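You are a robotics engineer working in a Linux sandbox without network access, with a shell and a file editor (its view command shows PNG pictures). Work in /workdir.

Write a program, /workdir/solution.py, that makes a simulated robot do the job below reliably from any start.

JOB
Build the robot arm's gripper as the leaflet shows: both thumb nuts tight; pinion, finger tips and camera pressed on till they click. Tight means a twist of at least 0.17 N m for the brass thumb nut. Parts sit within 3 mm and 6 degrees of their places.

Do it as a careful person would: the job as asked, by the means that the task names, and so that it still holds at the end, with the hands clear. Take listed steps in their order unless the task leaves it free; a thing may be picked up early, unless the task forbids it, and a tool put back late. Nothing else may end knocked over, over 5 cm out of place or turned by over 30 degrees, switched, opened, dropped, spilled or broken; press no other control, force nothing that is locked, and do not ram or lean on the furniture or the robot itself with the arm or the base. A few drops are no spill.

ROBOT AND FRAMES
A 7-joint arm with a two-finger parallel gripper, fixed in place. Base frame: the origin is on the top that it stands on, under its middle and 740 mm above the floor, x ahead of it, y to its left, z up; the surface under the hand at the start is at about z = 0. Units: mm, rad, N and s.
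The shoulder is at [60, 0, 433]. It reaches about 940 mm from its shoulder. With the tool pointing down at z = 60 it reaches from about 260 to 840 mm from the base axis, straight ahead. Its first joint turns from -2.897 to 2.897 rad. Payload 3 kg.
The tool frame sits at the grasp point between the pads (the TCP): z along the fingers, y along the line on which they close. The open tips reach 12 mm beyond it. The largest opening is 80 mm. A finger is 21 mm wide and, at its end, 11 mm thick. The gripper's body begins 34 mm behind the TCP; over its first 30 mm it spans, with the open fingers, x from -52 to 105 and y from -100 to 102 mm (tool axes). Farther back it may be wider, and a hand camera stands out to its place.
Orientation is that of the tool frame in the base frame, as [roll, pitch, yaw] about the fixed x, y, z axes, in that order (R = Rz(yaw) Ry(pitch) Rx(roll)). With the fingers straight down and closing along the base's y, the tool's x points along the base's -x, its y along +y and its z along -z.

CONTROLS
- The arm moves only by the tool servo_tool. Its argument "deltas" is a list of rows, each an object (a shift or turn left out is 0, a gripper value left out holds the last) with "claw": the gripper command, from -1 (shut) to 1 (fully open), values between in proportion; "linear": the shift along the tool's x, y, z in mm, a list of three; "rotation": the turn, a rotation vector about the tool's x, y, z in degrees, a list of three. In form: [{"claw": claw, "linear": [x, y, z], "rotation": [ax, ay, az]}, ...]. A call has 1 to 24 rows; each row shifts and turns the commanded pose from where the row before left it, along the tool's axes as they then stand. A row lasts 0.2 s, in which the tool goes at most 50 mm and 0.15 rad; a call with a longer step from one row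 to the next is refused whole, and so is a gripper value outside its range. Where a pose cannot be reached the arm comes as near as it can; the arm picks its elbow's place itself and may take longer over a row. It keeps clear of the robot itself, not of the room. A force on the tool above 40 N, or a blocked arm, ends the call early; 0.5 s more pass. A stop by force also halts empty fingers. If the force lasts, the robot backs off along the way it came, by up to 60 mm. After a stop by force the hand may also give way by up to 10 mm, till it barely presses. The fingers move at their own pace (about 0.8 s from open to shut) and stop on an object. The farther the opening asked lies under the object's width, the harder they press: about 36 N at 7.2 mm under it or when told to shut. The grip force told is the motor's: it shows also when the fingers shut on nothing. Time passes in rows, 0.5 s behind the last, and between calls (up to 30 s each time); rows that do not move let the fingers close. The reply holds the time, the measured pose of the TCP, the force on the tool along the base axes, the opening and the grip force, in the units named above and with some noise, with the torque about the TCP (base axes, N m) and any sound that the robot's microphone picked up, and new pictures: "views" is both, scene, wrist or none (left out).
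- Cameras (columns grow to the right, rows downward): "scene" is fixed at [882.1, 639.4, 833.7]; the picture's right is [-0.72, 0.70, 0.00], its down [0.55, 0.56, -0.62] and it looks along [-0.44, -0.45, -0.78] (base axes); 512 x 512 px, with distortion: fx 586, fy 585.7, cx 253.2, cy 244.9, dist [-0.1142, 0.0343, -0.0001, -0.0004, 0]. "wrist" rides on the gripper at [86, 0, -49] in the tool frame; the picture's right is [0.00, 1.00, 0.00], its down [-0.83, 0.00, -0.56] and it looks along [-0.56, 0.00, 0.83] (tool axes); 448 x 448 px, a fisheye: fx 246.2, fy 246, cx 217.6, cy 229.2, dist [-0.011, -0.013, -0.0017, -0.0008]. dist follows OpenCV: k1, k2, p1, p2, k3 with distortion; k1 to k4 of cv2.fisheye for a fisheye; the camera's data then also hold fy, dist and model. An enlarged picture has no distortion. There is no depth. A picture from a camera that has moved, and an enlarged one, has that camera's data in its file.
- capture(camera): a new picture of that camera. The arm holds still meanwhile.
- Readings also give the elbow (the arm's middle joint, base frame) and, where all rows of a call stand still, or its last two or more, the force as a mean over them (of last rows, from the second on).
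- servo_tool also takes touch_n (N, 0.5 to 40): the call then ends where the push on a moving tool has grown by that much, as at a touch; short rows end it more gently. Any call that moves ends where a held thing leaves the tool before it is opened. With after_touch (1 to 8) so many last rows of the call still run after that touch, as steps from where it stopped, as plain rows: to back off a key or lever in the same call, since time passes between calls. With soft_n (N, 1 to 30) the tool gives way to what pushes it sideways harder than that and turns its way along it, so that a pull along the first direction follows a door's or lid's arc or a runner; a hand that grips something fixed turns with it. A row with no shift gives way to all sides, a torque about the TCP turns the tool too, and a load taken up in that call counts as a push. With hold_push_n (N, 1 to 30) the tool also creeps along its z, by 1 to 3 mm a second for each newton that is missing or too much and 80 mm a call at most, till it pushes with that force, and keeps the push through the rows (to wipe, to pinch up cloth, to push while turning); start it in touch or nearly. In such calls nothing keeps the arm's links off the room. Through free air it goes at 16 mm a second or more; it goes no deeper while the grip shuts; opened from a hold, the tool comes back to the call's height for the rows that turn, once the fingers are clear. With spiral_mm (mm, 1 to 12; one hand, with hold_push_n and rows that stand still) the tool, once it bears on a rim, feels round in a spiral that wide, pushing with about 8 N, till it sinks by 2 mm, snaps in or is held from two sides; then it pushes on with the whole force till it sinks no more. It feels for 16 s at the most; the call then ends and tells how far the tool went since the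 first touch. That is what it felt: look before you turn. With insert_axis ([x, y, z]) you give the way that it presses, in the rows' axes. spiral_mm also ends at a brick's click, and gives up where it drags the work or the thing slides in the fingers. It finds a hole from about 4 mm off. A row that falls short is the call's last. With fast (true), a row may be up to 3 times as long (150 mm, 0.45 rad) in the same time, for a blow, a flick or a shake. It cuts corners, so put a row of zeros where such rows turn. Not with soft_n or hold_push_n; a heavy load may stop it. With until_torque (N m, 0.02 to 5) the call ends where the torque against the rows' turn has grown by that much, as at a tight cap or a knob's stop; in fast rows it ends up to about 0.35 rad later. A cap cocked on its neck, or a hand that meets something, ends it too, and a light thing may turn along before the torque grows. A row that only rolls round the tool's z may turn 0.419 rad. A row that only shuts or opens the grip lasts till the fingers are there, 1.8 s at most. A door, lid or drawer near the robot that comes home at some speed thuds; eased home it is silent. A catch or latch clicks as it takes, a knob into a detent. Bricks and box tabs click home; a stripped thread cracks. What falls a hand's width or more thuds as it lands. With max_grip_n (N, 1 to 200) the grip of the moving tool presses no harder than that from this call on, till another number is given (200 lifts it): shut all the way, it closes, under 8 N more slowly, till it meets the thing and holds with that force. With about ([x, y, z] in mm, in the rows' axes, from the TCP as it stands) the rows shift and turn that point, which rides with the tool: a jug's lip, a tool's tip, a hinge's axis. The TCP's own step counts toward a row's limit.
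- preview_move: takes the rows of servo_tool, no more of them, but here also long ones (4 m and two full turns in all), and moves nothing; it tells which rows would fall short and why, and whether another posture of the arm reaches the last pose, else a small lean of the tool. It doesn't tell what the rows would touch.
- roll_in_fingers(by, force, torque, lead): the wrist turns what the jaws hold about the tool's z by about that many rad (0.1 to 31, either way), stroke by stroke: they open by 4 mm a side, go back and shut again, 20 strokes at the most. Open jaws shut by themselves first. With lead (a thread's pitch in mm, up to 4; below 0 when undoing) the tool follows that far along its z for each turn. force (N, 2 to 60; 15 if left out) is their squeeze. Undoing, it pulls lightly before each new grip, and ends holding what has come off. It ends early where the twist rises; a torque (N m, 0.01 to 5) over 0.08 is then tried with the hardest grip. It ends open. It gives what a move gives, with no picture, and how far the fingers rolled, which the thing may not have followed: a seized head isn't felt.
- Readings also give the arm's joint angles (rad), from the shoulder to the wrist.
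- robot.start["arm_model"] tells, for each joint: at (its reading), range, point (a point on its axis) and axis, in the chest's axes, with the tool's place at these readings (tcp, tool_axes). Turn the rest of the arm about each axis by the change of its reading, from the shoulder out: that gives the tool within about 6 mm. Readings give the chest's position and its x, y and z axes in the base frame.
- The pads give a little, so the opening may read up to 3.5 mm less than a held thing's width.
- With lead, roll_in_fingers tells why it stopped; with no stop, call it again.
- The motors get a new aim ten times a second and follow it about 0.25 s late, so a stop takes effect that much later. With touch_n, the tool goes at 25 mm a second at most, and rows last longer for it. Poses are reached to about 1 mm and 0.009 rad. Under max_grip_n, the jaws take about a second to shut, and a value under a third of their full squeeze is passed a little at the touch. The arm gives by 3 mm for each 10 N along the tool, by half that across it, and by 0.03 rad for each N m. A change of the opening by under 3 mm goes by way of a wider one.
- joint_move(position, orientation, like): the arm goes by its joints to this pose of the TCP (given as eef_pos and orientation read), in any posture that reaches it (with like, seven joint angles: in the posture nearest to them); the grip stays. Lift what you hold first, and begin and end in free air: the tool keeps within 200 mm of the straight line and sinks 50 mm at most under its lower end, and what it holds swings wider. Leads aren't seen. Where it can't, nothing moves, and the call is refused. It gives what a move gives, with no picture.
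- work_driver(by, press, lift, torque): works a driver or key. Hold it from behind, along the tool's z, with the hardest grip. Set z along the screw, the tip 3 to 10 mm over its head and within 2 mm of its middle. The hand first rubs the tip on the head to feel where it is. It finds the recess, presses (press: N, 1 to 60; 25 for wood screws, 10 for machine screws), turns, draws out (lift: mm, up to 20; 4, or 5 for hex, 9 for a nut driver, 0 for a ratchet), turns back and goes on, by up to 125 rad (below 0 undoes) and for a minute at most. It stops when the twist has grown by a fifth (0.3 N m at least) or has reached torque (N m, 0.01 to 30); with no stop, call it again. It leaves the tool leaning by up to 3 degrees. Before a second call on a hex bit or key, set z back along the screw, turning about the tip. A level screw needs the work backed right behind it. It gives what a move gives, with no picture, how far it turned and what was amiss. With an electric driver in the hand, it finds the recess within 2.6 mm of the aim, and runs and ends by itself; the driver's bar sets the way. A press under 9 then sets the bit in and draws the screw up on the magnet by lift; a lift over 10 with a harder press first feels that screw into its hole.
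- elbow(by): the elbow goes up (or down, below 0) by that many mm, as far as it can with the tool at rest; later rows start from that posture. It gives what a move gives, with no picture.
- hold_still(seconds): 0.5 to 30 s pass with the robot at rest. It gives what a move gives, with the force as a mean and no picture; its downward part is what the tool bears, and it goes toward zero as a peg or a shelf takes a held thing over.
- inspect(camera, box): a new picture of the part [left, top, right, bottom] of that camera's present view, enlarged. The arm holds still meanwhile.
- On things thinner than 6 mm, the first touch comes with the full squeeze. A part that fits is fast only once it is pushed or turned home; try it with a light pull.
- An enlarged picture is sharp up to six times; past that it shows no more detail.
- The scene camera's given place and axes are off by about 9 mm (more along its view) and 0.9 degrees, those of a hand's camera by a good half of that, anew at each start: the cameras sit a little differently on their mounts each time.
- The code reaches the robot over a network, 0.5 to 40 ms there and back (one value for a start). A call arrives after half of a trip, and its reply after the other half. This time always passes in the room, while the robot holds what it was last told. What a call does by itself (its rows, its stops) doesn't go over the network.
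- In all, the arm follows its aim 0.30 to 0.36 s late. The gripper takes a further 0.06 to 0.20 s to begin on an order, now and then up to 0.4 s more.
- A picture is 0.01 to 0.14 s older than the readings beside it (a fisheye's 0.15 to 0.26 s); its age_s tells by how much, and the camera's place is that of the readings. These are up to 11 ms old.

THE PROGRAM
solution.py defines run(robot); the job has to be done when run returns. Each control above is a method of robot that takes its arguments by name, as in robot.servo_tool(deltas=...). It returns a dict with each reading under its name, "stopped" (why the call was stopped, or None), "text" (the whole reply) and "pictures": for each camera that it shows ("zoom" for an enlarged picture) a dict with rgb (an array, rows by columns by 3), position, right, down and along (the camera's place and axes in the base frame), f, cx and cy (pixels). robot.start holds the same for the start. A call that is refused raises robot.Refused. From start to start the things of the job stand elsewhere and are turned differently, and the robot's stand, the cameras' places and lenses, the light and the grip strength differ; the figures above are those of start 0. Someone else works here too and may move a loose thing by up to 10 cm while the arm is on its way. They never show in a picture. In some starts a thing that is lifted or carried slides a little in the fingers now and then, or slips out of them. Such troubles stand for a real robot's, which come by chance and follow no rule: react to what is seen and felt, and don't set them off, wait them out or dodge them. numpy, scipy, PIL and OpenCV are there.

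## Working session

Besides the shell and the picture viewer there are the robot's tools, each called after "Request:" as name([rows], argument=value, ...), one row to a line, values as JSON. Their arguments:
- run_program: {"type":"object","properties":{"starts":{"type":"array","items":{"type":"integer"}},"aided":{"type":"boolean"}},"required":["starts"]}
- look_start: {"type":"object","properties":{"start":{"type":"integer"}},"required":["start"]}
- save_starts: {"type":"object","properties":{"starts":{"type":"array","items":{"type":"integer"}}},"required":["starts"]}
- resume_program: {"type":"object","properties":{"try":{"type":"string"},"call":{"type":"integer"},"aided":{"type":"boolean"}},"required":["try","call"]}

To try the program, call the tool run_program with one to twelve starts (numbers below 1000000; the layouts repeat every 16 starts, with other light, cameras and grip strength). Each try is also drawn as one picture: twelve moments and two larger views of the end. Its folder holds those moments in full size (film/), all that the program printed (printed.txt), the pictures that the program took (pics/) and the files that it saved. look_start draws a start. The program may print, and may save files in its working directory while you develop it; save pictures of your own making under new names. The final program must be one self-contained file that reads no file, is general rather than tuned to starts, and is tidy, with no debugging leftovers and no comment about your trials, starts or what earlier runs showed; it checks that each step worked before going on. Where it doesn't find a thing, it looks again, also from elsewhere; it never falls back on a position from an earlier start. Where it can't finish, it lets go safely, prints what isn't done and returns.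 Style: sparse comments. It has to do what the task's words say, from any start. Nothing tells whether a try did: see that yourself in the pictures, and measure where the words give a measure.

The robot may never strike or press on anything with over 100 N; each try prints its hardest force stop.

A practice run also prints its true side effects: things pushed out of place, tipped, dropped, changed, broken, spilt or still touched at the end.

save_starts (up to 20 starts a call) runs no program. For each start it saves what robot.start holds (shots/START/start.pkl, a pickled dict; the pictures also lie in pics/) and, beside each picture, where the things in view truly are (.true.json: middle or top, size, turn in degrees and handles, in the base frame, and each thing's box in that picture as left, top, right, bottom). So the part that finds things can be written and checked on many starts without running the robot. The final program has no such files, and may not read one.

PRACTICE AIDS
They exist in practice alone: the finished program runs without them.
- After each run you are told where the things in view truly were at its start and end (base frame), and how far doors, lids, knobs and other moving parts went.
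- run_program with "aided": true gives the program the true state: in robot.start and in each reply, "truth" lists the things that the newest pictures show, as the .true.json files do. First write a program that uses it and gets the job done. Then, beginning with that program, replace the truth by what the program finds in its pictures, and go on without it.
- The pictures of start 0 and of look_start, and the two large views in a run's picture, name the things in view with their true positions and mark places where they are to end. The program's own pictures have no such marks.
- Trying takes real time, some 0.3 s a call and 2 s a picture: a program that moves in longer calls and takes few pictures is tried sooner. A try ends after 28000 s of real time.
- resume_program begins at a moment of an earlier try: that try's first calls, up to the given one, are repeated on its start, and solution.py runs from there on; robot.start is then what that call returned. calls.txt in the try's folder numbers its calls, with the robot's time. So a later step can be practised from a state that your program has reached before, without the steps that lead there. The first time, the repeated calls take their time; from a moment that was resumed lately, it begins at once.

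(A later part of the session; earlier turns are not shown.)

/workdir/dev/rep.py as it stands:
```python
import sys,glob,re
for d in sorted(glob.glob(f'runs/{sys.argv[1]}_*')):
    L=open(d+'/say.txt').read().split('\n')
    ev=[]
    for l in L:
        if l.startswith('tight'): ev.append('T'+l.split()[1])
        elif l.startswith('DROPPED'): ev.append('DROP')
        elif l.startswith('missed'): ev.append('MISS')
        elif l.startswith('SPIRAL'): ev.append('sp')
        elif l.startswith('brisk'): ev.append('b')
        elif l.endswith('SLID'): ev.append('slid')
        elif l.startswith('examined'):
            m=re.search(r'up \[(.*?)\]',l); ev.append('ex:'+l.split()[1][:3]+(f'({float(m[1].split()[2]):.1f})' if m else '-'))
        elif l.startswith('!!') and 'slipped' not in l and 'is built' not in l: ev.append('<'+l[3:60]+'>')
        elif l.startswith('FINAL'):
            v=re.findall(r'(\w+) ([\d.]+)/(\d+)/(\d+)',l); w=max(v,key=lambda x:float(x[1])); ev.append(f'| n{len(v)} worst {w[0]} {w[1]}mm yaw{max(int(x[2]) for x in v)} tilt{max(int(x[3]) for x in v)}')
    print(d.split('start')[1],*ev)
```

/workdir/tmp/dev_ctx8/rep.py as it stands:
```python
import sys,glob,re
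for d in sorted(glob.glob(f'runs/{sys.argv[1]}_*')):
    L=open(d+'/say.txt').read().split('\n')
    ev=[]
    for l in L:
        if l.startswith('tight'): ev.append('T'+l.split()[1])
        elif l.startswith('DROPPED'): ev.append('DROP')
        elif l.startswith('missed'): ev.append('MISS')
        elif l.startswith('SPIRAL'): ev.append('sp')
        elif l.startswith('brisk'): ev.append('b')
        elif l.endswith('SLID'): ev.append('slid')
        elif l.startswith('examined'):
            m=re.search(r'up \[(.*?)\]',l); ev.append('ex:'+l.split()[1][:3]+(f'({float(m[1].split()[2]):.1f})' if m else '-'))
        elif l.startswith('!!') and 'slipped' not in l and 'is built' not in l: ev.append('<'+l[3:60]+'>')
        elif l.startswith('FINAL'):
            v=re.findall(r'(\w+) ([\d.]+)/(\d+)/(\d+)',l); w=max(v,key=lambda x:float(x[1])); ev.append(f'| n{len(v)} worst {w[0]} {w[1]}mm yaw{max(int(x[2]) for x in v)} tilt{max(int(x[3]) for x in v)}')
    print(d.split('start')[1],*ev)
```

```bash
cd /workdir; python3 dev/rep.py 051; cat runs/051_start117/say.txt | head -120; ls runs/051_start117; wc -l dev/*.py
```

```text
109 <Pinion: the pinion is not where it was seen.> T0.260 T0.267 | n10 worst nut 1.4mm yaw1 tilt0
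110 slid T0.250 T0.267 DROP ex:tip- ex:tip(1.0) ex:tip(1.0) | n10 worst nut 0.9mm yaw0 tilt0
111 <Pinion: the pinion is not where it was seen.> slid T0.270 DROP ex:nut(1.0) T0.247 sp | n10 worst tip 1.6mm yaw0 tilt0
112 <Bridge plate: the bridge is not where it was seen.> ex:bri- T0.253 T0.270 | n10 worst bri 1.0mm yaw1 tilt0
113 T0.223 T0.257 | n10 worst tip 1.1mm yaw1 tilt0
114 ex:ser(1.0) T0.263 T0.240 sp | n10 worst nut 1.4mm yaw1 tilt0
115 T0.243 T0.243 | n10 worst nut 1.5mm yaw0 tilt0
116 T0.260 T0.273 b | n10 worst nut 0.9mm yaw0 tilt0
117 sp sp sp <Servo: it does not go in.> ex:ser(1.0) DROP ex:ser(0.0) ex:ser(-0.0) ex:ser(0.0) ex:ser(0.0) ex:ser(1.0) sp sp sp <Servo: it does not go in.> ex:ser(1.0) sp sp sp <Servo: it does not go in.> ex:ser(1.0) sp sp sp <Servo: it does not go in.> ex:ser(1.0) sp sp sp <Servo: it does not go in.> ex:ser(1.0) sp sp sp <Servo: it does not go in.> ex:ser(1.0) sp sp sp <Servo: it does not go in.> ex:ser(1.0) DROP ex:ser(1.0) slid sp sp sp <Servo: it does not go in.> <Stopped: the servo could not be fitted.> <Not fitted: servo, pinion, jaw 1, jaw 2, bridge plate, th>
118 ex:jaw(1.0) T0.243 T0.190 <Finger tip 2: the tip is not where it was seen.> <Camera: it does not sit right in the fingers.> | n10 worst jaw 1.5mm yaw1 tilt0
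119 ex:jaw(1.0) DROP ex:jaw(0.0) ex:jaw(1.0) T0.253 slid sp T0.243 slid b slid b | n10 worst bri 1.2mm yaw1 tilt0
120 <Pinion: the pinion is not where it was seen.> ex:bri- ex:bri(1.0) T0.260 T0.277 b DROP ex:cam- ex:cam(1.0) DROP ex:cam(1.0) ex:cam(1.0) slid | n10 worst jaw 1.6mm yaw0 tilt0
calibration [450.064 139.919  -0.837  -3.141  -1.749   2.396 -10.393   0.005   0.009   0.011] 0.7810281781028178
leaflet [ 491. -143.   -1.] -1.2
[('nut', 330, 181), ('nut', 283, 241), ('bri', 143, 133), ('tip', 237, 262), ('ser', 481, 297), ('pin', 628, 132), ('jaw', 382, 257), ('jaw', 564, 278), ('tip', 455, 211)]
located tip [454.2 212.3] 147 0.89 1.0
shift tip ((0, 0, 14), 0.35, -4, 0.5)
close [ 0.1 -0.4] -0.011 1.0
down 57.0 [ -5.  -78.7  29. ] F [ 0.4  0.1 -0.3] w 35.3
set down 67.2 [-157.2  -59.5   30. ] F [ 1.3 -0.3  0.8] w 13.7 stopped in row 13: the force on the tool changed b
== servo 71.2
located servo [479.9 296.7] 91 0.87 0.95
close [ 0.4 -0.1] -0.005 0.85
down 85.9 [ -30.4 -148.6   44.2] F [-0.6  0.1 -0.3] w 34.0
held [-0.1  0.   0.9] [-0.4  0.   0. ] 0.81 w 19.1 20.0 ('true', array([-0.4,  0.4,  0.1]), 0)
slide [ 0. -0.  0.] [0. 0. 0.] 0.0 0.93 0.92 ('true', array([ 0.1,  0.5, -0. ]), 0) 
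in 102.9 [-18.2   0.5  84.2] F [0.5 0.2 0.7] w 19.1 stopped in row 2: the force on the tool changed by
pressed, left 33.4 104.8 [-18.2   1.4  83.8] F [-1.  -0.   4.1] w 19.1
SPIRAL, left 33.5 121.6 [-18.3  -1.6  83.9] F [-0.2 -0.1  7.5] w 19.1
pressed 10, left 33.5 124.6 [-18.8  -1.7  83.9] F [-1.7 -0.9  9.3] w 19.1
slide [ 0. -0.  0.] [0. 0. 0.] 0.0 0.93 0.92 ('true', array([ 0.1, -0.1,  0. ]), 0) 
in 132.1 [-18.   -0.1  84. ] F [ 0.7 -0.4  0.4] w 19.1 stopped in row 2: the force on the tool changed by
pressed, left 33.6 133.9 [-18.   -0.1  84. ] F [-1.  -0.3  4.4] w 19.1
SPIRAL, left 33.4 150.7 [-15.3   0.5  83.8] F [ 0.  -0.2  7.4] w 19.1
pressed 10, left 33.4 153.8 [-15.5  -0.3  83.8] F [-0.5 -1.9  9.5] w 19.1
slide [ 0. -0.  0.] [0. 0. 0.] 0.0 0.93 0.92 ('true', array([-0.5,  0.4, -0.1]), 1) 
in 161.1 [-18.2  -0.3  83.9] F [ 0.6 -0.5  1. ] w 19.1 stopped in row 2: the force on the tool changed by
pressed, left 33.4 163.0 [-18.3  -0.4  83.8] F [-1.2 -0.3  4.3] w 19.1
SPIRAL, left 33.5 179.8 [-18.3  -3.1  83.9] F [-0.2 -0.2  7.4] w 19.1
pressed 10, left 33.5 182.8 [-18.7  -3.3  83.9] F [-1.  -0.9  8.9] w 19.1
!! Servo: it does not go in.
set down 192.3 [-157.7   65.2   43.9] F [0.1 0.1 1.1] w 19.1 stopped in row 13: the force on the tool changed b
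examined servo [599.4  75.   23.1] up [0. 0. 1.] low -0.0 0.69 3 [('servo', [599.0, 75.0, 23.0], 0.0, 0)]
close [-0.  -0.1] -0.007 0.9
down 227.3 [-157.2   64.8   43.5] F [ 0.5 -0.2 -0.6] w 33.8
held [-0.1  0.   0.3] [0. 0. 0.] 0.81 w 18.8 20.0 ('true', array([ 0.4, -0.2,  0.1]), 0)
DROPPED 232.9 [-154.6   62.2  112.6] F [0.5 0.6 0.5] w 0.0 stopped: the held thing left the tool; the command
!! Servo: the servo slipped out of the fingers.
examined servo [581.1 123.1  10. ] up [0.45 0.89 0.  ] low 0.0 0.66 3 [('servo', [581.0, 123.0, 10.0], -27.0, 90)]
shift servo (np.float64(0.76), 'lean', np.float64(0.0), 'left', np.float64(1.57))
close [0.  0.1] 0.01 0.62
down 265.7 [-127.5   24.2   15.9] F [ 1.6 -0.3  0.1] w 47.7 stopped in row 5: the force on the tool changed by
set down 275.6 [-225.6  -51.8   16. ] F [ 0.7 -0.7 -0.2] w 39.4 stopped in row 13: the force on the tool changed b
examined servo [675.4 200.   10. ] up [-0.02  1.   -0.  ] low 0.0 0.78 3 [('servo', [676.0, 200.0, 10.0], 1.0, 90)]
shift servo (np.float64(0.47), 'lean', np.float64(0.5), 'left', np.float64(0.22))
shift servo (np.float64(0.76), 'lean', np.float64(0.0), 'left', np.float64(1.57))
close [ 0.3 -0. ] 0.01 0.6
down 320.0 [-225.6  -52.1   14.2] F [-0.5 -0.3  1.4] w 54.4
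set down 326.8 [-225.7  -52.3   14.3] F [0.4 0.1 0.7] w 39.4 stopped in row 13: the force on the tool changed b
examined servo [674.8 200.1  10. ] up [-0.01  1.    0.  ] low 0.0 0.77 3 [('servo', [675.0, 200.0, 10.0], 1.0, 90)]
shift servo (np.float64(0.47), 'lean', np.float64(0.5), 'left', np.float64(0.22))
shift servo (np.float64(0.76), 'lean', np.float64(0.0), 'left', np.float64(1.57))
close [0.1 0.1] 0.011 0.64
down 370.9 [-224.7  -52.8   15.7] F [ 0.6  0.3 -0.4] w 54.5
set down 379.7 [-231.6  -60.3   15.8] F [1.1 0.3 0.4] w 39.2 stopped in row 13: the force on the tool changed b
examined servo [674.3 199.9  10. ] up [-1.   -0.05  0.  ] low 0.0 0.8 3 [('servo', [674.0, 200.0, 10.0], 92.0, 90)]
shift servo (np.float64(0.48), 'lean', np.float64(0.5), 'left', np.float64(0.17))
close [0.4 0.2] -0.0 0.76
down 418.3 [-231.3  -60.1   26. ] F [-0.5 -0.6  0.3] w 54.3
set down 430.4 [-248.3   24.6   20.7] F [0.5 0.4 1.7] w 39.1 stopped in row 13: the force on the tool changed b
examined servo [701.5 100.7  23.1] up [0. 0. 1.] low -0.0 0.54 3 [('servo', [702.0, 102.0, 23.0], -180.0, 0)]
close [0.1 1.6] -0.008 0.84
down 465.8 [-243.5   38.4   43.7] F [0.7 0.5 0.3] w 34.0
held [0.1 0.  0.5] [-0.1  0.   0. ] 0.77 w 19.1 20.0 ('true', array([-0.4, -0.5,  0.1]), 0)
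slide [ 0. -0.  0.] [0. 0. 0.] 0.0 0.94 0.92 ('true', array([-0.3, -0.1, -0.7]), 1) 
in 484.2 [-17.   -0.3  83.4] F [0.2 0.8 0.6] w 19.1 stopped in row 2: the force on the tool changed by
pressed, left 33.6 486.1 [-16.4  -0.7  83.6] F [0.9 0.3 4.1] w 19.1
SPIRAL, left 33.6 502.9 [-15.8  -3.3  83.6] F [-0.1 -0.2  7.5] w 19.1
pressed 10, left 33.5 505.9 [-16.   -3.3  83.5] F [-2.  -0.4  9.2] w 19.1
slide [ 0. -0.  0.] [0. 0. 0.] 0.0 0.94 0.91 ('true', array([-0.2,  0.5, -0.2]), 1) 
in 514.6 [-17.2  -0.9  83.5] F [ 0.7 -0.8  1.2] w 19.1 stopped in row 2: the force on the tool changed by
pressed, left 33.5 516.4 [-17.   -0.9  83.5] F [0.6 0.2 3.8] w 19.1
SPIRAL, left 33.6 533.2 [-14.3  -0.5  83.6] F [-0.  -0.2  7.4] w 19.1
pressed 10, left 33.6 536.3 [-14.5  -0.6  83.6] F [-0.6 -1.1  9.4] w 19.1
slide [ 0. -0.  0.] [0. 0. 0.] 0.0 0.94 0.93 ('true', array([ 0.4, -0.4,  0.1]), 1) 
in 546.2 [-17.4   0.4  83.5] F [-0.2 -0.2  0.9] w 19.1 stopped in row 2: the force on the tool changed by
pressed, left 33.6 548.0 [-17.1   0.7  83.6] F [-0.8 -0.1  4.6] w 19.1
SPIRAL, left 33.4 564.9 [-17.1  -1.9  83.4] F [-0.2 -0.2  7.5] w 19.1
pressed 10, left 33.3 567.9 [-17.2  -2.   83.3] F [-1.  -1.   9.2] w 19.1
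!! Servo: it does not go in.
set down 577.3 [-158.4   64.9   43.7] F [1. 0. 0.] w 19.1 stopped in row 13: the force on the tool changed b
examined servo [600.6  75.3  23.1] up [0. 0. 1.] low -0.0 0.77 3 [('servo', [601.0, 75.0, 23.0], 0.0, 0)]
close [-0.1 -0.2] 0.003 0.86
down 613.5 [-159.2   64.6   44.1] F [ 0.5  0.3 -0.1] w 33.8
held [0.8 0.  0.7] [0.1 0.1 0. ] 0.78 w 19.0 20.0 ('true', array([-0.6, -0.3,  0.1]), 0)
slide [-0. -0. -0.] [ 0. -0.  0.] 0.0 1.0 1.0 ('true', array([-0.4,  0.3,  0.3]), 0) 
in 628.2 [-18.7  -0.2  84.2] F [0.5 0.  0.7] w 19.0 stopped in row 2: the force on the tool changed by
pressed, left 34.1 630.0 [-17.5  -0.7  84.3] F [-0.2 -0.2  3.4] w 19.0
SPIRAL, left 33.7 647.0 [-17.   -3.6  83.9] F [-0.2 -0.2  7.4] w 19.0
pressed 10, left 33.6 650.1 [-17.2  -3.8  83.8] F [-1.1 -1.2  9.5] w 19.0
slide [-0. -0. -0.] [ 0. -0.  0.] 0.0 1.0 1.0 ('true', array([ 0.2,  0.1, -0.1]), 0) 
in 656.3 [-18.9  -0.3  84.3] F [0.7 0.2 1.5] w 19.0 stopped in row 2: the force on the tool changed by
pressed, left 33.7 658.1 [-18.3  -0.5  83.9] F [-1.2 -0.5  4.3] w 19.0
SPIRAL, left 33.8 674.9 [-18.2  -3.2  84. ] F [-0.3 -0.3  7.4] w 19.0
pressed 10, left 33.8 678.0 [-18.7  -3.3  84. ] F [-1.5 -0.9  9.1] w 19.0
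slide [-0. -0. -0.] [ 0. -0.  0.] 0.0 1.0 0.99 ('true', array([ 0.1, -0.3,  0.3]), 0) 
in 685.5 [-19.3  -0.3  84.1] F [-0.1 -0.4  0.6] w 19.0 stopped in row 2: the force on the tool changed by
pressed, left 33.9 687.3 [-19.3   0.1  84.1] F [-0.6 -0.   3.8] w 19.0
SPIRAL, left 33.8 704.3 [-16.7   0.7  84. ] F [-0.1 -0.2  7.5] w 19.0
pressed 10, left 33.8 707.4 [-17.    0.5  84. ] F [-0.6 -1.4  9. ] w 19.0
!! Servo: it does not go in.
set down 717.1 [-132.9   85.3   44.1] F [0.2 0.6 0.7] w 19.0 stopped in row 13: the force on the tool changed b
examined servo [576.2  49.9  23.1] up [0. 0. 1.] low -0.0 0.75 3 [('servo', [576.0, 50.0, 23.0], 29.0, 0)]
close [-0.2 -0.1] -0.004 0.86
down 756.2 [-132.1   86.2   42.8] F [-0.1 -0.1  1. ] w 34.0
held [-0.6  0.  -0.4] [-0.1 -0.   0. ] 0.77 w 19.0 20.0 ('true', array([-0.2, -0.3,  0.1]), 0)
slide [-0.  0. -0.] [ 0. -0.  0.] 0.0 0.99 0.96 ('true', array([-0.4,  0.3, -0.3]), 0) 
in 767.9 [-17.6  -0.1  83. ] F [ 0.5 -0.1  1.5] w 19.0 stopped in row 2: the force on the tool changed by
pressed, left 33.8 769.7 [-17.7  -0.2  82.9] F [-0.9 -0.2  4.2] w 19.0
SPIRAL, left 33.8 786.6 [-18.   -2.9  82.9] F [-0.2 -0.2  7.6] w 19.0
pressed 10, left 33.7 789.6 [-18.3  -2.9  82.8] F [-1.  -0.7  9.4] w 19.0
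slide [-0.  0. -0.] [ 0. -0.  0.] 0.0 0.99 1.0 ('true', array([ 0.3, -0.3, -0.1]), 0) 
in 798.4 [-17.7   0.   82.9] F [-0.2 -0.2  0.8] w 19.0 stopped in row 3: the force on the tool changed by
pressed, left 33.5 800.2 [-18.   -1.3  82.6] F [-0.7 -0.6  4.4] w 19.0
SPIRAL, left 33.7 817.0 [-17.6  -3.9  82.8] F [-0.3 -0.1  7.4] w 19.0
pressed 10, left 33.7 820.1 [-18.1  -4.   82.8] F [-2.1 -0.6  9.3] w 19.0
slide [-0.  0. -0.] [ 0. -0.  0.] 0.0 0.99 1.0 ('true', array([ 0.1, -0.2, -0.5]), 0) 
in 830.0 [-17.    0.   82.8] F [0.5 0.4 1.2] w 19.0 stopped in row 2: the force on the tool changed by
pressed, left 33.5 831.8 [-17.1   0.9  82.6] F [-0.3  0.1  4. ] w 19.0
SPIRAL, left 33.8 848.6 [-16.6  -1.8  82.9] F [-0.2 -0.3  7.6] w 19.0
pressed 10, left 33.8 851.7 [-16.9  -1.8  82.9] F [-2.1 -0.7  9.1] w 19.0
!! Servo: it does not go in.
calls.txt
film
film.png
log.pkl
pics
printed.txt
say.txt
solution.py
spy.txt
   299 dev/arm.py
    28 dev/ba0.py
    54 dev/base.py
    61 dev/dbg.py
    57 dev/debug.py
     2 dev/ed.py
    56 dev/exp_arm.py
    29 dev/exp_mast.py
    15 dev/exp_roll.py
    27 dev/exp_snap.py
    20 dev/exp_tight.py
    33 dev/exp_topple.py
    27 dev/fake.py
   322 dev/geo.py
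   270 dev/geo_old.py
   243 dev/job0.py
   368 dev/job1.py
    25 dev/mk_layouts.py
   109 dev/models.py
    47 dev/models_old.py
    10 dev/mont.py
   203 dev/plan.py
    17 dev/rep.py
    11 dev/show.py
    13 dev/show2.py
    13 dev/show3.py
   408 dev/sight.py
     8 dev/spy.py
    19 dev/spy_run.py
    70 dev/t_dry.py
    20 dev/t_exam.py
    11 dev/t_exam2.py
    14 dev/t_exam3.py
    17 dev/t_fit.py
    19 dev/t_hand.py
    21 dev/t_house.py
    58 dev/t_parts.py
    12 dev/t_pick.py
    24 dev/t_plan.py
     8 dev/t_sc2.py
    12 dev/t_sc3.py
    28 dev/t_scene.py
    14 dev/t_slide.py
    16 dev/t_steps.py
    32 dev/t_survey.py
    17 dev/t_view.py
    21 dev/t_wr.py
    15 dev/tri.py
  3223 total
```

```bash
cd /workdir; cat dev/sight.py
```

```text
# ---------------------------------------------------------------- finding things

def tints(view):
    r, g, b = np.moveaxis(np.log(cv2.GaussianBlur(view.rgb.astype(np.float32), (0, 0), 0.6) + 8), 2, 0)
    return np.dstack([r - g, b - g, g])


def table_tint(view, guess=None):
    """The table's colour in this picture: the one near the guess, or else that of the greenest large area."""
    seen = tints(view)[::3, ::3].reshape(-1, 3)
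    lit = seen[seen[:, 2] > 3.7]
    if guess is None:
        share = cv2.blur(np.histogram2d(*lit.T[:2], 50, [(-1, 1)] * 2)[0], (3, 3)) * 9 / len(seen)
        guess = np.r_[min(np.argwhere(share >= min(share.max(), 0.04)), key=sum) * 0.04 - 0.98, 4.9]
    tint = guess
    for spread in (0.12, 0.09, 0.09):
        near = lit[np.linalg.norm((lit - tint)[:, :2], axis=1) < spread]
        if len(near) < 0.03 * len(seen):
            return guess
        tint = np.median(near, 0)
    return tint


def enclosed(mask, most):
    """The holes in the mask that have fewer than so many pixels."""
    holes, _ = ndimage.label(ndimage.binary_fill_holes(mask) & ~mask)
    return (np.bincount(holes.ravel()) < most)[holes]


def colour_masks(view, table):
    red, blue, light = np.moveaxis(tints(view) - table, 2, 0)
    hue, strength = np.degrees(np.arctan2(blue, red)), np.hypot(red, blue)
    bare = ((strength < 0.1) & (light > -0.9)).astype(np.float32)
    light = light - cv2.blur(light * bare, (81, 81)) / (cv2.blur(bare, (81, 81)) + 0.01)
    plain = (hue > -8) & (hue < 58) & (strength > 0.16) & (strength < 0.48)
    grey = (red > -0.06) & (strength < 0.48) & (light < np.where(plain, -0.02, -0.7))
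    sticker = enclosed(grey, (35 * view.focal[0] / view.pose[2, 3]) ** 2) & (strength > 0.12)
    return {
        'table': (strength < 0.12) & (light > -0.65),
        'white': plain & (light > -0.3),
        'servo': grey | sticker,
        'bridge': grey,
        'jaw': (hue > 75) & (hue < 135) & (strength > 0.3),
        'tip': (hue > -12) & (hue < 15) & (strength > 0.55),
        'pinion': (hue > -40) & (hue < -12) & (strength > 0.45),
        'nut': (hue > -85) & (hue < -40) & (strength > 0.35),
        'camera': (hue > -178) & (hue < -115) & (strength > 0.13) & (light < 0.1),
    }


def evidence_for(kind, masks):
    """+1 where the picture has the kind's colour, below 0 where the kind cannot be, 0 where it does not tell."""
    coloured = np.any([masks[other] for other in ('jaw', 'tip', 'pinion', 'nut', 'camera')], 0)
    evidence = np.where(masks[kind], 1, np.where(coloured, -0.2, -1)).astype(np.float32)
    if kind in ('camera', 'servo', 'nut'):
        evidence[(evidence < 0) & ~masks['table']] = 0
    if kind == 'servo':
        evidence[(evidence == 0) & masks['white']] = -0.4
    if kind == 'camera':
        evidence[evidence < 0] = -0.4
        evidence[masks['bridge']] = 0.7
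    return evidence


def covered(view, blocks, margin, nearer=1e6):
    """The pixels in which any of the blocks shows, or the rim of the lens."""
    rows, columns = view.rgb.shape[:2]
    grid = np.stack(np.meshgrid(np.arange(1.5, columns, 4), np.arange(1.5, rows, 4)), -1)
    rays = view.rays(grid.reshape(-1, 2))
    hit = rays @ view.pose[:3, 2] < 0.56
    for solid, T in blocks:
        hit |= distance_to_block(view.pose[:3, 3], rays, solid, T, margin) < nearer
    return cv2.resize(hit.reshape(grid.shape[:2]).astype(np.float32), (columns, rows)) > 0.3


def silhouette(view, solids, T, scale=1.0):
    """The solids drawn on a small patch, and the patch's corner in the scaled picture."""
    rings = [view.project(apply(T, s.corners + s.radius * np.sign(s.corners - s.corners.mean(0)))) * scale for s in solids]
    corner = np.floor(np.concatenate(rings).min(0)).astype(int) - 5
    size = np.clip(np.ceil(np.concatenate(rings).max(0)).astype(int) + 6 - corner, 1, 2000)
    patch = np.zeros(size[::-1], np.uint8)
    for ring in rings:
        cv2.fillConvexPoly(patch, cv2.convexHull(np.round((ring - corner) * 16).astype(np.int32)), 1, shift=4)
    return patch, corner


def cut(image, corner, size):
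    """A part of the image; zero where it lies outside."""
    shift = np.float32([[1, 0, -corner[0]], [0, 1, -corner[1]]])
    return cv2.warpAffine(image, shift, (int(size[0]), int(size[1])), flags=cv2.INTER_NEAREST)


class Stencil:
    """Slides a kind's silhouette over the evidence near a place."""

    def __init__(self, view, evidence, kind, place):
        self.view, self.kind = view, kind
        self.per_mm = np.linalg.norm(np.diff(view.project([place, place + view.pose[:3, 0]]), axis=0))
        self.scale = scale = min(1.0, 55 / (np.linalg.norm(np.subtract(*bounds(SOLIDS[kind]))) * self.per_mm))
        self.small = cv2.warpAffine(cv2.GaussianBlur(evidence, (0, 0), 0.4 / scale), np.float32([[scale, 0, 0], [0, scale, 0]]),
                                    tuple(int(n * scale) + 1 for n in evidence.shape[::-1]))

    def slide(self, T, reach):
        """The best score within reach, and the shift in pixels that gives it."""
        slack = int(reach * self.per_mm * self.scale) + 2
        patch, corner = silhouette(self.view, SOLIDS[self.kind], T, self.scale)
        ring = cv2.dilate(patch, np.ones((7, 7), np.uint8)) - patch
        near = cut(self.small, corner - slack, np.array(patch.shape[::-1]) + 2 * slack)
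        score = (cv2.matchTemplate(near, patch.astype(np.float32), cv2.TM_CCORR)
                 - cv2.matchTemplate(np.maximum(near, 0), ring.astype(np.float32), cv2.TM_CCORR)) / max(patch.sum(), 1)
        _, top, _, at = cv2.minMaxLoc(score)
        return top, (np.array(at) - slack) / self.scale


def match(view, evidence, kind, poses, reach):
    """The kind in that one of the poses, shifted on the level, whose silhouette fits the evidence best."""
    stencil = Stencil(view, evidence, kind, Thing(kind, poses[0]).middle)
    score, shift, T = max(((*stencil.slide(T, reach), T) for T in poses), key=lambda option: option[0])
    middle = Thing(kind, T).middle
    return Thing(kind, shifted(T, view.on_level(view.project(middle) + shift, middle[2])[0] - middle), score)


def turned_poses(kind, place, count=24):
    """The kind upright with its middle over place, in all turns that look different."""
    middle = np.mean(bounds(SOLIDS[kind]), 0) * (1, 1, 0)
    period = 2 * np.pi / SYMMETRY[kind]
    turns = 1 if kind == 'nut' else max(count // SYMMETRY[kind], 4)
    return [flat(*place[:2], 0, k * period / turns) @ frame(-middle) for k in range(turns)]


def facing(view, T):
    return T[:3, 2] @ unit(view.pose[:3, 3] - T[:3, 3])


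def showing(view, kind, T, hiding=()):
    """The kind at T as fit_edges takes it, with the holes in the face that is turned to the camera."""
    side = facing(view, T)
    holes = [(HOLES[kind][int(side > 0)], 'dark')] if kind in HOLES and abs(side) > 0.25 else []
    return view, T, FEATURES[kind] + holes, hiding


def refine(view, thing, hiding=(), reaches=(8, 5, 3, 3)):
    """The thing after a fit of its place and turn; its score is the share of its outline found."""
    def pose(x):
        return shifted(thing.pose, (x[0], x[1], 0)) @ frame(axes=turn(thing.pose[2, :3] * x[2]))
    x, matched, _ = fit_edges(lambda x: [showing(view, thing.kind, pose(x), hiding)], np.zeros(3), (4, 4, 0.15), reaches)
    return Thing(thing.kind, pose(x), matched)


def find_held(view, held, spread):
    """A held part in the tool frame, as the picture shows it."""
    def pose(x):
        return frame(x[:3], turn(x[3:])) @ held.pose
    x, matched, _ = fit_edges(lambda x: [showing(view, held.kind, view.tool @ pose(x))], np.zeros(6), spread, (25, 16, 10, 6, 4, 3))
    return Thing(held.kind, pose(x), matched)


def find_slide(view, held):
    """How a held part has moved since it showed at that pose in the tool frame, and the share of its outline found.

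    The pads leave it little freedom but to sink and to swing about their closing line.
    """
    sinking = -view.tool[2, :3] * (1, 0, 1)

    def slide(x):
        return frame(x[0] * sinking + (x[1], x[2], 0), turn((0, x[3], 0)))

    def attempt(sunk, freedom, reaches):
        x, matched, _ = fit_edges(lambda x: [showing(view, held.kind, view.tool @ slide(x) @ held.pose)],
                                  (sunk, 0, 0, 0), freedom * np.array([3, 0.4, 0.2, 0.05]), reaches)
        return slide(x), matched

    unmoved = attempt(0, 0.01, (3,))
    moved = max((attempt(sunk, 1, (14, 9, 6, 4, 3)) for sunk in (0, 3, 6, 9)), key=lambda option: option[1])
    return moved if moved[1] > unmoved[1] + 0.12 else unmoved


def with_shaft(view, brass, T, score):
    """A servo at T, scored by whether brass shows where its shaft would be."""
    patch, corner = silhouette(view, [rod(0, 0, 6, 38, 47)], T)
    return Thing('servo', T, score + (0.1 if cut(brass.astype(np.uint8), corner, patch.shape[::-1])[patch > 0].any() else -0.2))


def spot(view, table, hiding, kinds=COUNT):
    """The loose parts that stand on the table in this picture."""
    masks = colour_masks(view, table)
    blind = covered(view, hiding, 3)
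    found = []
    for kind in kinds:
        low, high = bounds(SOLIDS[kind])
        evidence = evidence_for(kind, masks) * ~blind
        tried = ~masks[kind]
        for _ in range(12):
            count, labels, stats, centres = cv2.connectedComponentsWithStats(((evidence > 0) & ~tried).astype(np.uint8))
            places = view.on_level(centres, 0.4 * high[2])
            area = stats[:, 4] * (np.linalg.norm(places - view.pose[:3, 3], axis=1) / view.focal[0]) ** 2
            area /= np.prod(np.sort(high - low)[1:])
            likely = [i for i in range(1, count) if 0.1 < area[i] < 5 and stats[i, 4] > 12 and np.hypot(*places[i, :2]) < 1050]
            if not likely:
                break
            i = min(likely, key=lambda i: abs(np.log(area[i] / 0.8)))
            thing = match(view, evidence, kind, turned_poses(kind, places[i]), 0.5 * np.linalg.norm(high - low))
            thing = match(view, evidence, kind, [thing.pose @ flat(0, 0, 0, a) for a in (0, -0.13, -0.065, 0.065, 0.13)], 8)
            if kind == 'servo':
                thing = max((with_shaft(view, masks['nut'], T, thing.score)
                             for T in (thing.pose, thing.pose @ flat(-20, 0, 0, np.pi))), key=lambda t: t.score)
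            patch, corner = silhouette(view, SOLIDS[kind], thing.pose)
            ring = cv2.dilate(patch, np.ones((9, 9), np.uint8)) > patch
            on_table = cut(masks['table'].astype(np.uint8), corner, patch.shape[::-1])[ring].mean()
            if thing.score > 0.3 and on_table > 0.25:
                found.append(thing)
                taken = cut(cv2.dilate(patch, np.ones((3, 3), np.uint8)), -corner, blind.shape[::-1]) > 0
                evidence[taken] = 0
                blind |= taken & (kind == 'bridge' and thing.score > 0.55)
            else:
                tried |= labels == i
    kept = []
    for thing in sorted(found, key=lambda t: -t.score):
        if not any(thing.overlaps(other) for other in kept):
            kept.append(thing)
    return kept


def all_turns(kind):
    """Orientations some 22 degrees apart, without those that look alike."""
    sector = 2 * np.pi / SYMMETRY[kind] - 0.05
    ups = [up for up in product((-1, -0.4, 0, 0.4, 1), repeat=3)
           if np.abs(up).max() == 1 and np.arctan2(up[1], up[0]) % (2 * np.pi) < sector]
    tilts = [turn(unit(np.cross(up, UP) + (1e-6, 0, 0)) * np.arccos(unit(np.array(up))[2])) for up in ups]
    return [turn((0, 0, k * np.pi / 8)) @ tilt for tilt in tilts for k in range(16)]


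def lumps(views, evidences, place, hiding):
    """The middles of the spaces near place that the pictures show filled, the largest first."""
    cells = np.moveaxis(np.mgrid[-96:97:4, -96:97:4, 2:120:4], 0, -1) + np.r_[place[:2], 0]
    points, votes = cells.reshape(-1, 3), []
    for view, evidence in zip(views, evidences):
        vote = sample(np.pad(evidence, 1), view.project(points).reshape(len(cells), -1, 2) + 1).ravel()
        votes.append(vote * ~behind(view.pose[:3, 3], points, hiding))
    filled = ((np.array(votes) > 0.4).sum(0) > 1) & (np.min(votes, 0) > -0.3)
    labels, count = ndimage.label(filled.reshape(cells.shape[:3]))
    sizes = np.bincount(labels.ravel())[1:]
    return [cells[labels == i + 1].mean(0) for i in np.argsort(-sizes) if sizes[i] > 20]


def mark_shown(view, thing):
    """From 1 if the picture shows the part's socket or brass shaft where it would be, to -1 if it should but does not."""
    if thing.kind == 'servo' and facing(view, thing.pose) > -0.2:
        shaft, body = (sample(view.ink('warm'), view.project(points)[None]) for points in (apply(thing.pose, SHAFT), thing.points))
        return np.clip((shaft.max() - np.median(body) - 0.22) / 0.1, -1, 1)
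    if thing.kind not in SOCKETS or facing(view, thing.pose) > -0.3:
        return 0.0
    hx, hy, z = SOCKETS[thing.kind]
    inner, outer = (sample(view.ink('light'), view.project(apply(thing.pose, np.c_[ring, np.full(36, z)]))[None])
                    for ring in (circle(0, 0, 0.6) * (hx, hy), circle(0, 0, 1) * (hx + 2.5, hy + 2.5)))
    return np.clip((0.85 - inner.mean() / outer.mean()) / 0.12, -1, 1)


def right_way_round(views, thing):
    return thing.flipped if sum(mark_shown(view, thing.flipped) - mark_shown(view, thing) for view in views) > 0.5 else thing


def sunk(points, housing):
    """How deep the points would lie in the table or in the housing's body."""
    x, y, z = apply(inverse(housing.pose), points).T
    beside_pocket = np.max([np.abs(x + 10) - 20.5, np.abs(y) - 10.5, POCKET_FLOOR - z], 0)
    return max(-points[:, 2].min(), np.min([66 - np.abs(x), 57 - np.abs(y), DECK - z, beside_pocket], 0).max(), 0)


def fit_lying(views, evidences, kind, place, hiding, housing):
    """The kind near place, in the few ways of lying that fit the pictures best."""
    stencils = []
    for view, evidence in zip(views, evidences):
        hidden = covered(view, hiding, 1, np.linalg.norm(view.pose[:3, 3] - place) - 10)
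        stencils.append(Stencil(view, np.where(hidden, np.maximum(evidence, 0), evidence), kind, place))
    centre = SURFACES[kind].mean(0)

    def placed(axes, place, reach):
        scores, shifts = zip(*[stencil.slide(frame(place - axes @ centre, axes), reach) for stencil in stencils])
        rays = [view.rays(view.project(place) + shift)[0] for view, shift in zip(views, shifts)]
        across = [(np.eye(3) - np.outer(ray, ray)) * max(score, 0.01) for ray, score in zip(rays, scores)]
        place = np.linalg.solve(sum(across), sum(A @ view.pose[:3, 3] for A, view in zip(across, views)))
        depth = sunk((SURFACES[kind][::5] - centre) @ axes.T + place, housing)
        return np.mean(scores) - 0.02 * max(depth - 5, 0), axes, place

    def polished(axes, place):
        for step in (0.2, 0.12, 0.07):
            _, axes, place = max((placed(turn(step * np.array(way)) @ axes, place, 3) for way in product((0, -1, 1), repeat=3)),
                                 key=lambda option: option[0])

        def pose(x):
            return frame(place + x[:3], turn(x[3:]) @ axes) @ frame(-centre)
        x, matched, _ = fit_edges(lambda x: [showing(view, kind, pose(x), hiding) for view in views], np.zeros(6),
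                                  (2, 2, 2, 0.12, 0.12, 0.12), (8, 5, 3, 3))
        thing = Thing(kind, pose(x))
        thing.score = (matched + np.mean([stencil.slide(thing.pose, 0)[0] for stencil in stencils])) / 2
        return thing

    starts = []
    for _, axes, middle in sorted((placed(axes, place, 10) for axes in all_turns(kind)), key=lambda option: -option[0])[:60]:
        alike = 2 if SYMMETRY[kind] > 2 else [0, 2]
        if len(starts) < 8 and all(np.abs((axes.T @ other)[alike, alike]).min() < 0.88 or axes[:, 2] @ other[:, 2] < 0 for other, _ in starts):
            starts.append((axes, middle))
    return [right_way_round(views, polished(*start)) for start in starts]


def find_lying(views, table, kind, place, others):
    """The part of the kind near place, however and on whatever it lies; None if there is none."""
    dark = {'servo', 'bridge', 'camera', 'stand'}
    alike = [block for thing in others if thing.kind in (kind, 'leaflet') or {kind, thing.kind} <= dark for block in thing.blocks]
    hiding = [block for thing in others if thing.kind != 'wall' for block in thing.blocks]
    evidences = [evidence_for(kind, colour_masks(view, table_tint(view, table))) * ~covered(view, alike + view.hand, 2)
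                 for view in views]
    props = cKDTree(np.concatenate([thing.points for thing in others]))
    housing = next(thing for thing in others if thing.kind == 'housing')

    def credit(thing):
        gap = min(thing.points[:, 2].min(), props.query(thing.points)[0].min())
        marks = sum(mark_shown(view, thing) for view in views)
        return thing.score + 0.05 * marks + 0.02 * thing.upright - 0.025 * np.clip(abs(gap - 0.8) - 1, 0, 4)

    for middle in lumps(views, evidences, place, hiding)[:3]:
        options = [thing for thing in fit_lying(views, evidences, kind, middle, hiding, housing) if sunk(thing.points, housing) < 7]
        DEBUG(options=options)
        thing = max(options, key=credit, default=None)
        if thing and thing.score > 0.45 and credit(thing) > 0.36:
            return at_rest(thing, props.query(thing.points)[0].min() < 3)
    return None


def at_rest(thing, propped):
    """The thing levelled and set on the table, where it is near enough to that."""
    pose = thing.pose
    steepest = max((*pose[:3, :3].T, *-pose[:3, :3].T), key=lambda axis: axis[2])
    if pose[2, 2] > np.cos(0.12 if propped else 0.35):
        pose = flat(*thing.middle, yaw_of(pose)) @ frame(-apply(inverse(pose), thing.middle))
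    elif steepest[2] > np.cos(0.12) and not propped:
        pose = frame(thing.middle, turn(np.cross(steepest, UP))) @ frame(-thing.middle) @ pose
    low = pose[2, 3] if pose[2, 2] == 1 else apply(pose, SURFACES[thing.kind])[:, 2].min()
    return Thing(thing.kind, shifted(pose, -low * UP) if low < (2.5 if propped else 8) else pose, thing.score)


CELL = 5.0
GROUND = np.dstack([*np.meshgrid(*[np.arange(-220, 220) * CELL] * 2), np.zeros((440, 440))])


def ground_map(view, image, z=0.0):
    """The image as seen from above, at a level, in the cells of GROUND."""
    places = GROUND + (0, 0, z)
    pixels = view.project(places.reshape(-1, 3)).reshape(*places.shape[:2], 2)
    seen = ((pixels > 0) & (pixels < np.array(image.shape[::-1]) - 1)).all(2) & (view.depth(places) > 50)
    return sample(image.astype(np.float32), pixels) * seen


def find_housing(view, table):
    """A white block with table all round it; which end is which is left open."""
    masks = colour_masks(view, table)
    radius = np.hypot(*np.mgrid[-28:29, -28:29]) * CELL
    disc, ring = radius < 55, (radius > 112) & (radius < 140)
    white, green = ground_map(view, masks['white'], 20), ground_map(view, masks['table'], 20)
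    score = cv2.filter2D(white, -1, disc / disc.sum()) * cv2.filter2D(green, -1, ring / ring.sum())
    place = GROUND[np.unravel_index(np.argmax(score), score.shape)]
    evidence = np.where(masks['white'], 1, np.where(masks['table'], -1, 0.2)).astype(np.float32)
    housing = match(view, evidence, 'housing', turned_poses('housing', place, 48), 40)
    return housing if score.max() > 0.35 and housing.score > 0.5 else None


def find_leaflet(view, table, housing):
    """The leaflet, by its lower edge: white behind it, table in front and beyond both ends."""
    masks = colour_masks(view, table)
    white, green = ground_map(view, masks['white']), ground_map(view, masks['table'])
    row, column = np.round(housing.pose[1::-1, 3] / CELL + len(white) / 2).astype(int)
    white, green, places = (m[max(row - 130, 0):row + 130, max(column - 130, 0):column + 130] for m in (white, green, GROUND))
    down_rows, across = np.mgrid[-52:53, -52:53] * CELL
    best, found = 0.45, None
    for yaw in np.radians(np.arange(0, 360, 3)):
        x, y = across * np.cos(yaw) + down_rows * np.sin(yaw), down_rows * np.cos(yaw) - across * np.sin(yaw)
        behind, front = (np.abs(x) < 205) & (y < 0) & (y > -45), (np.abs(x) < 210) & (y > 0) & (y < 20)
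        ends = (np.abs(np.abs(x) - 230) < 18) & (np.abs(y + 5) < 8)
        score = (cv2.filter2D(white, -1, behind / behind.sum())
                 * cv2.filter2D(green, -1, 0.7 * front / front.sum() + 0.3 * ends / ends.sum()))
        score *= (housing.pose[:2, 3] - places[..., :2]) @ (-np.sin(yaw), np.cos(yaw)) > 60
        if score.max() > best:
            best = score.max()
            found = Thing('leaflet', flat(*places[np.unravel_index(np.argmax(score), score.shape)], yaw) @ LEAFLET_LEAN, best)
    return found


def refine_leaflet(views, table, leaflet):
    """The leaflet's pose at which the table shows just outside its rim and not inside it."""
    rim = np.array([(x, 0, 0) for x in range(-200, 201, 20)] + [(x, 0, z) for x in (-210, 210) for z in range(10, 120, 10)], float)
    outward = np.where(rim[:, 2:] > 0, rim * (1 / 210, 0, 0), -UP)
    margins = np.multiply.outer((2, 4, 8, 16, 32), outward)
    greens = [np.pad(colour_masks(view, table)['table'] * 2 - np.float32(1), 1) for view in views]
    facing = [((apply(inverse(leaflet.pose), view.pose[:3, 3]) - rim) * outward).sum(1) < 0 for view in views]

    def contrast(pose):
        sides = apply(pose, np.concatenate([rim + margins, rim - margins]))
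        shown = [sample(green, view.project(sides.reshape(-1, 3)).reshape(10, -1, 2) + 1) for view, green in zip(views, greens)]
        return sum((np.maximum(s[:5], 0) * np.maximum(-s[5:], 0))[:, seen].sum() for s, seen in zip(shown, facing))

    foot = leaflet.pose @ inverse(LEAFLET_LEAN)
    for step in (32, 16, 8, 8, 4, 4, 2, 1):
        foot = max((foot @ flat(step * x, step * y / 3, 0, step * a / 400) for x, y, a in product((0, -1, 1), repeat=3)),
                   key=lambda T: contrast(T @ LEAFLET_LEAN))
    return foot @ LEAFLET_LEAN
```

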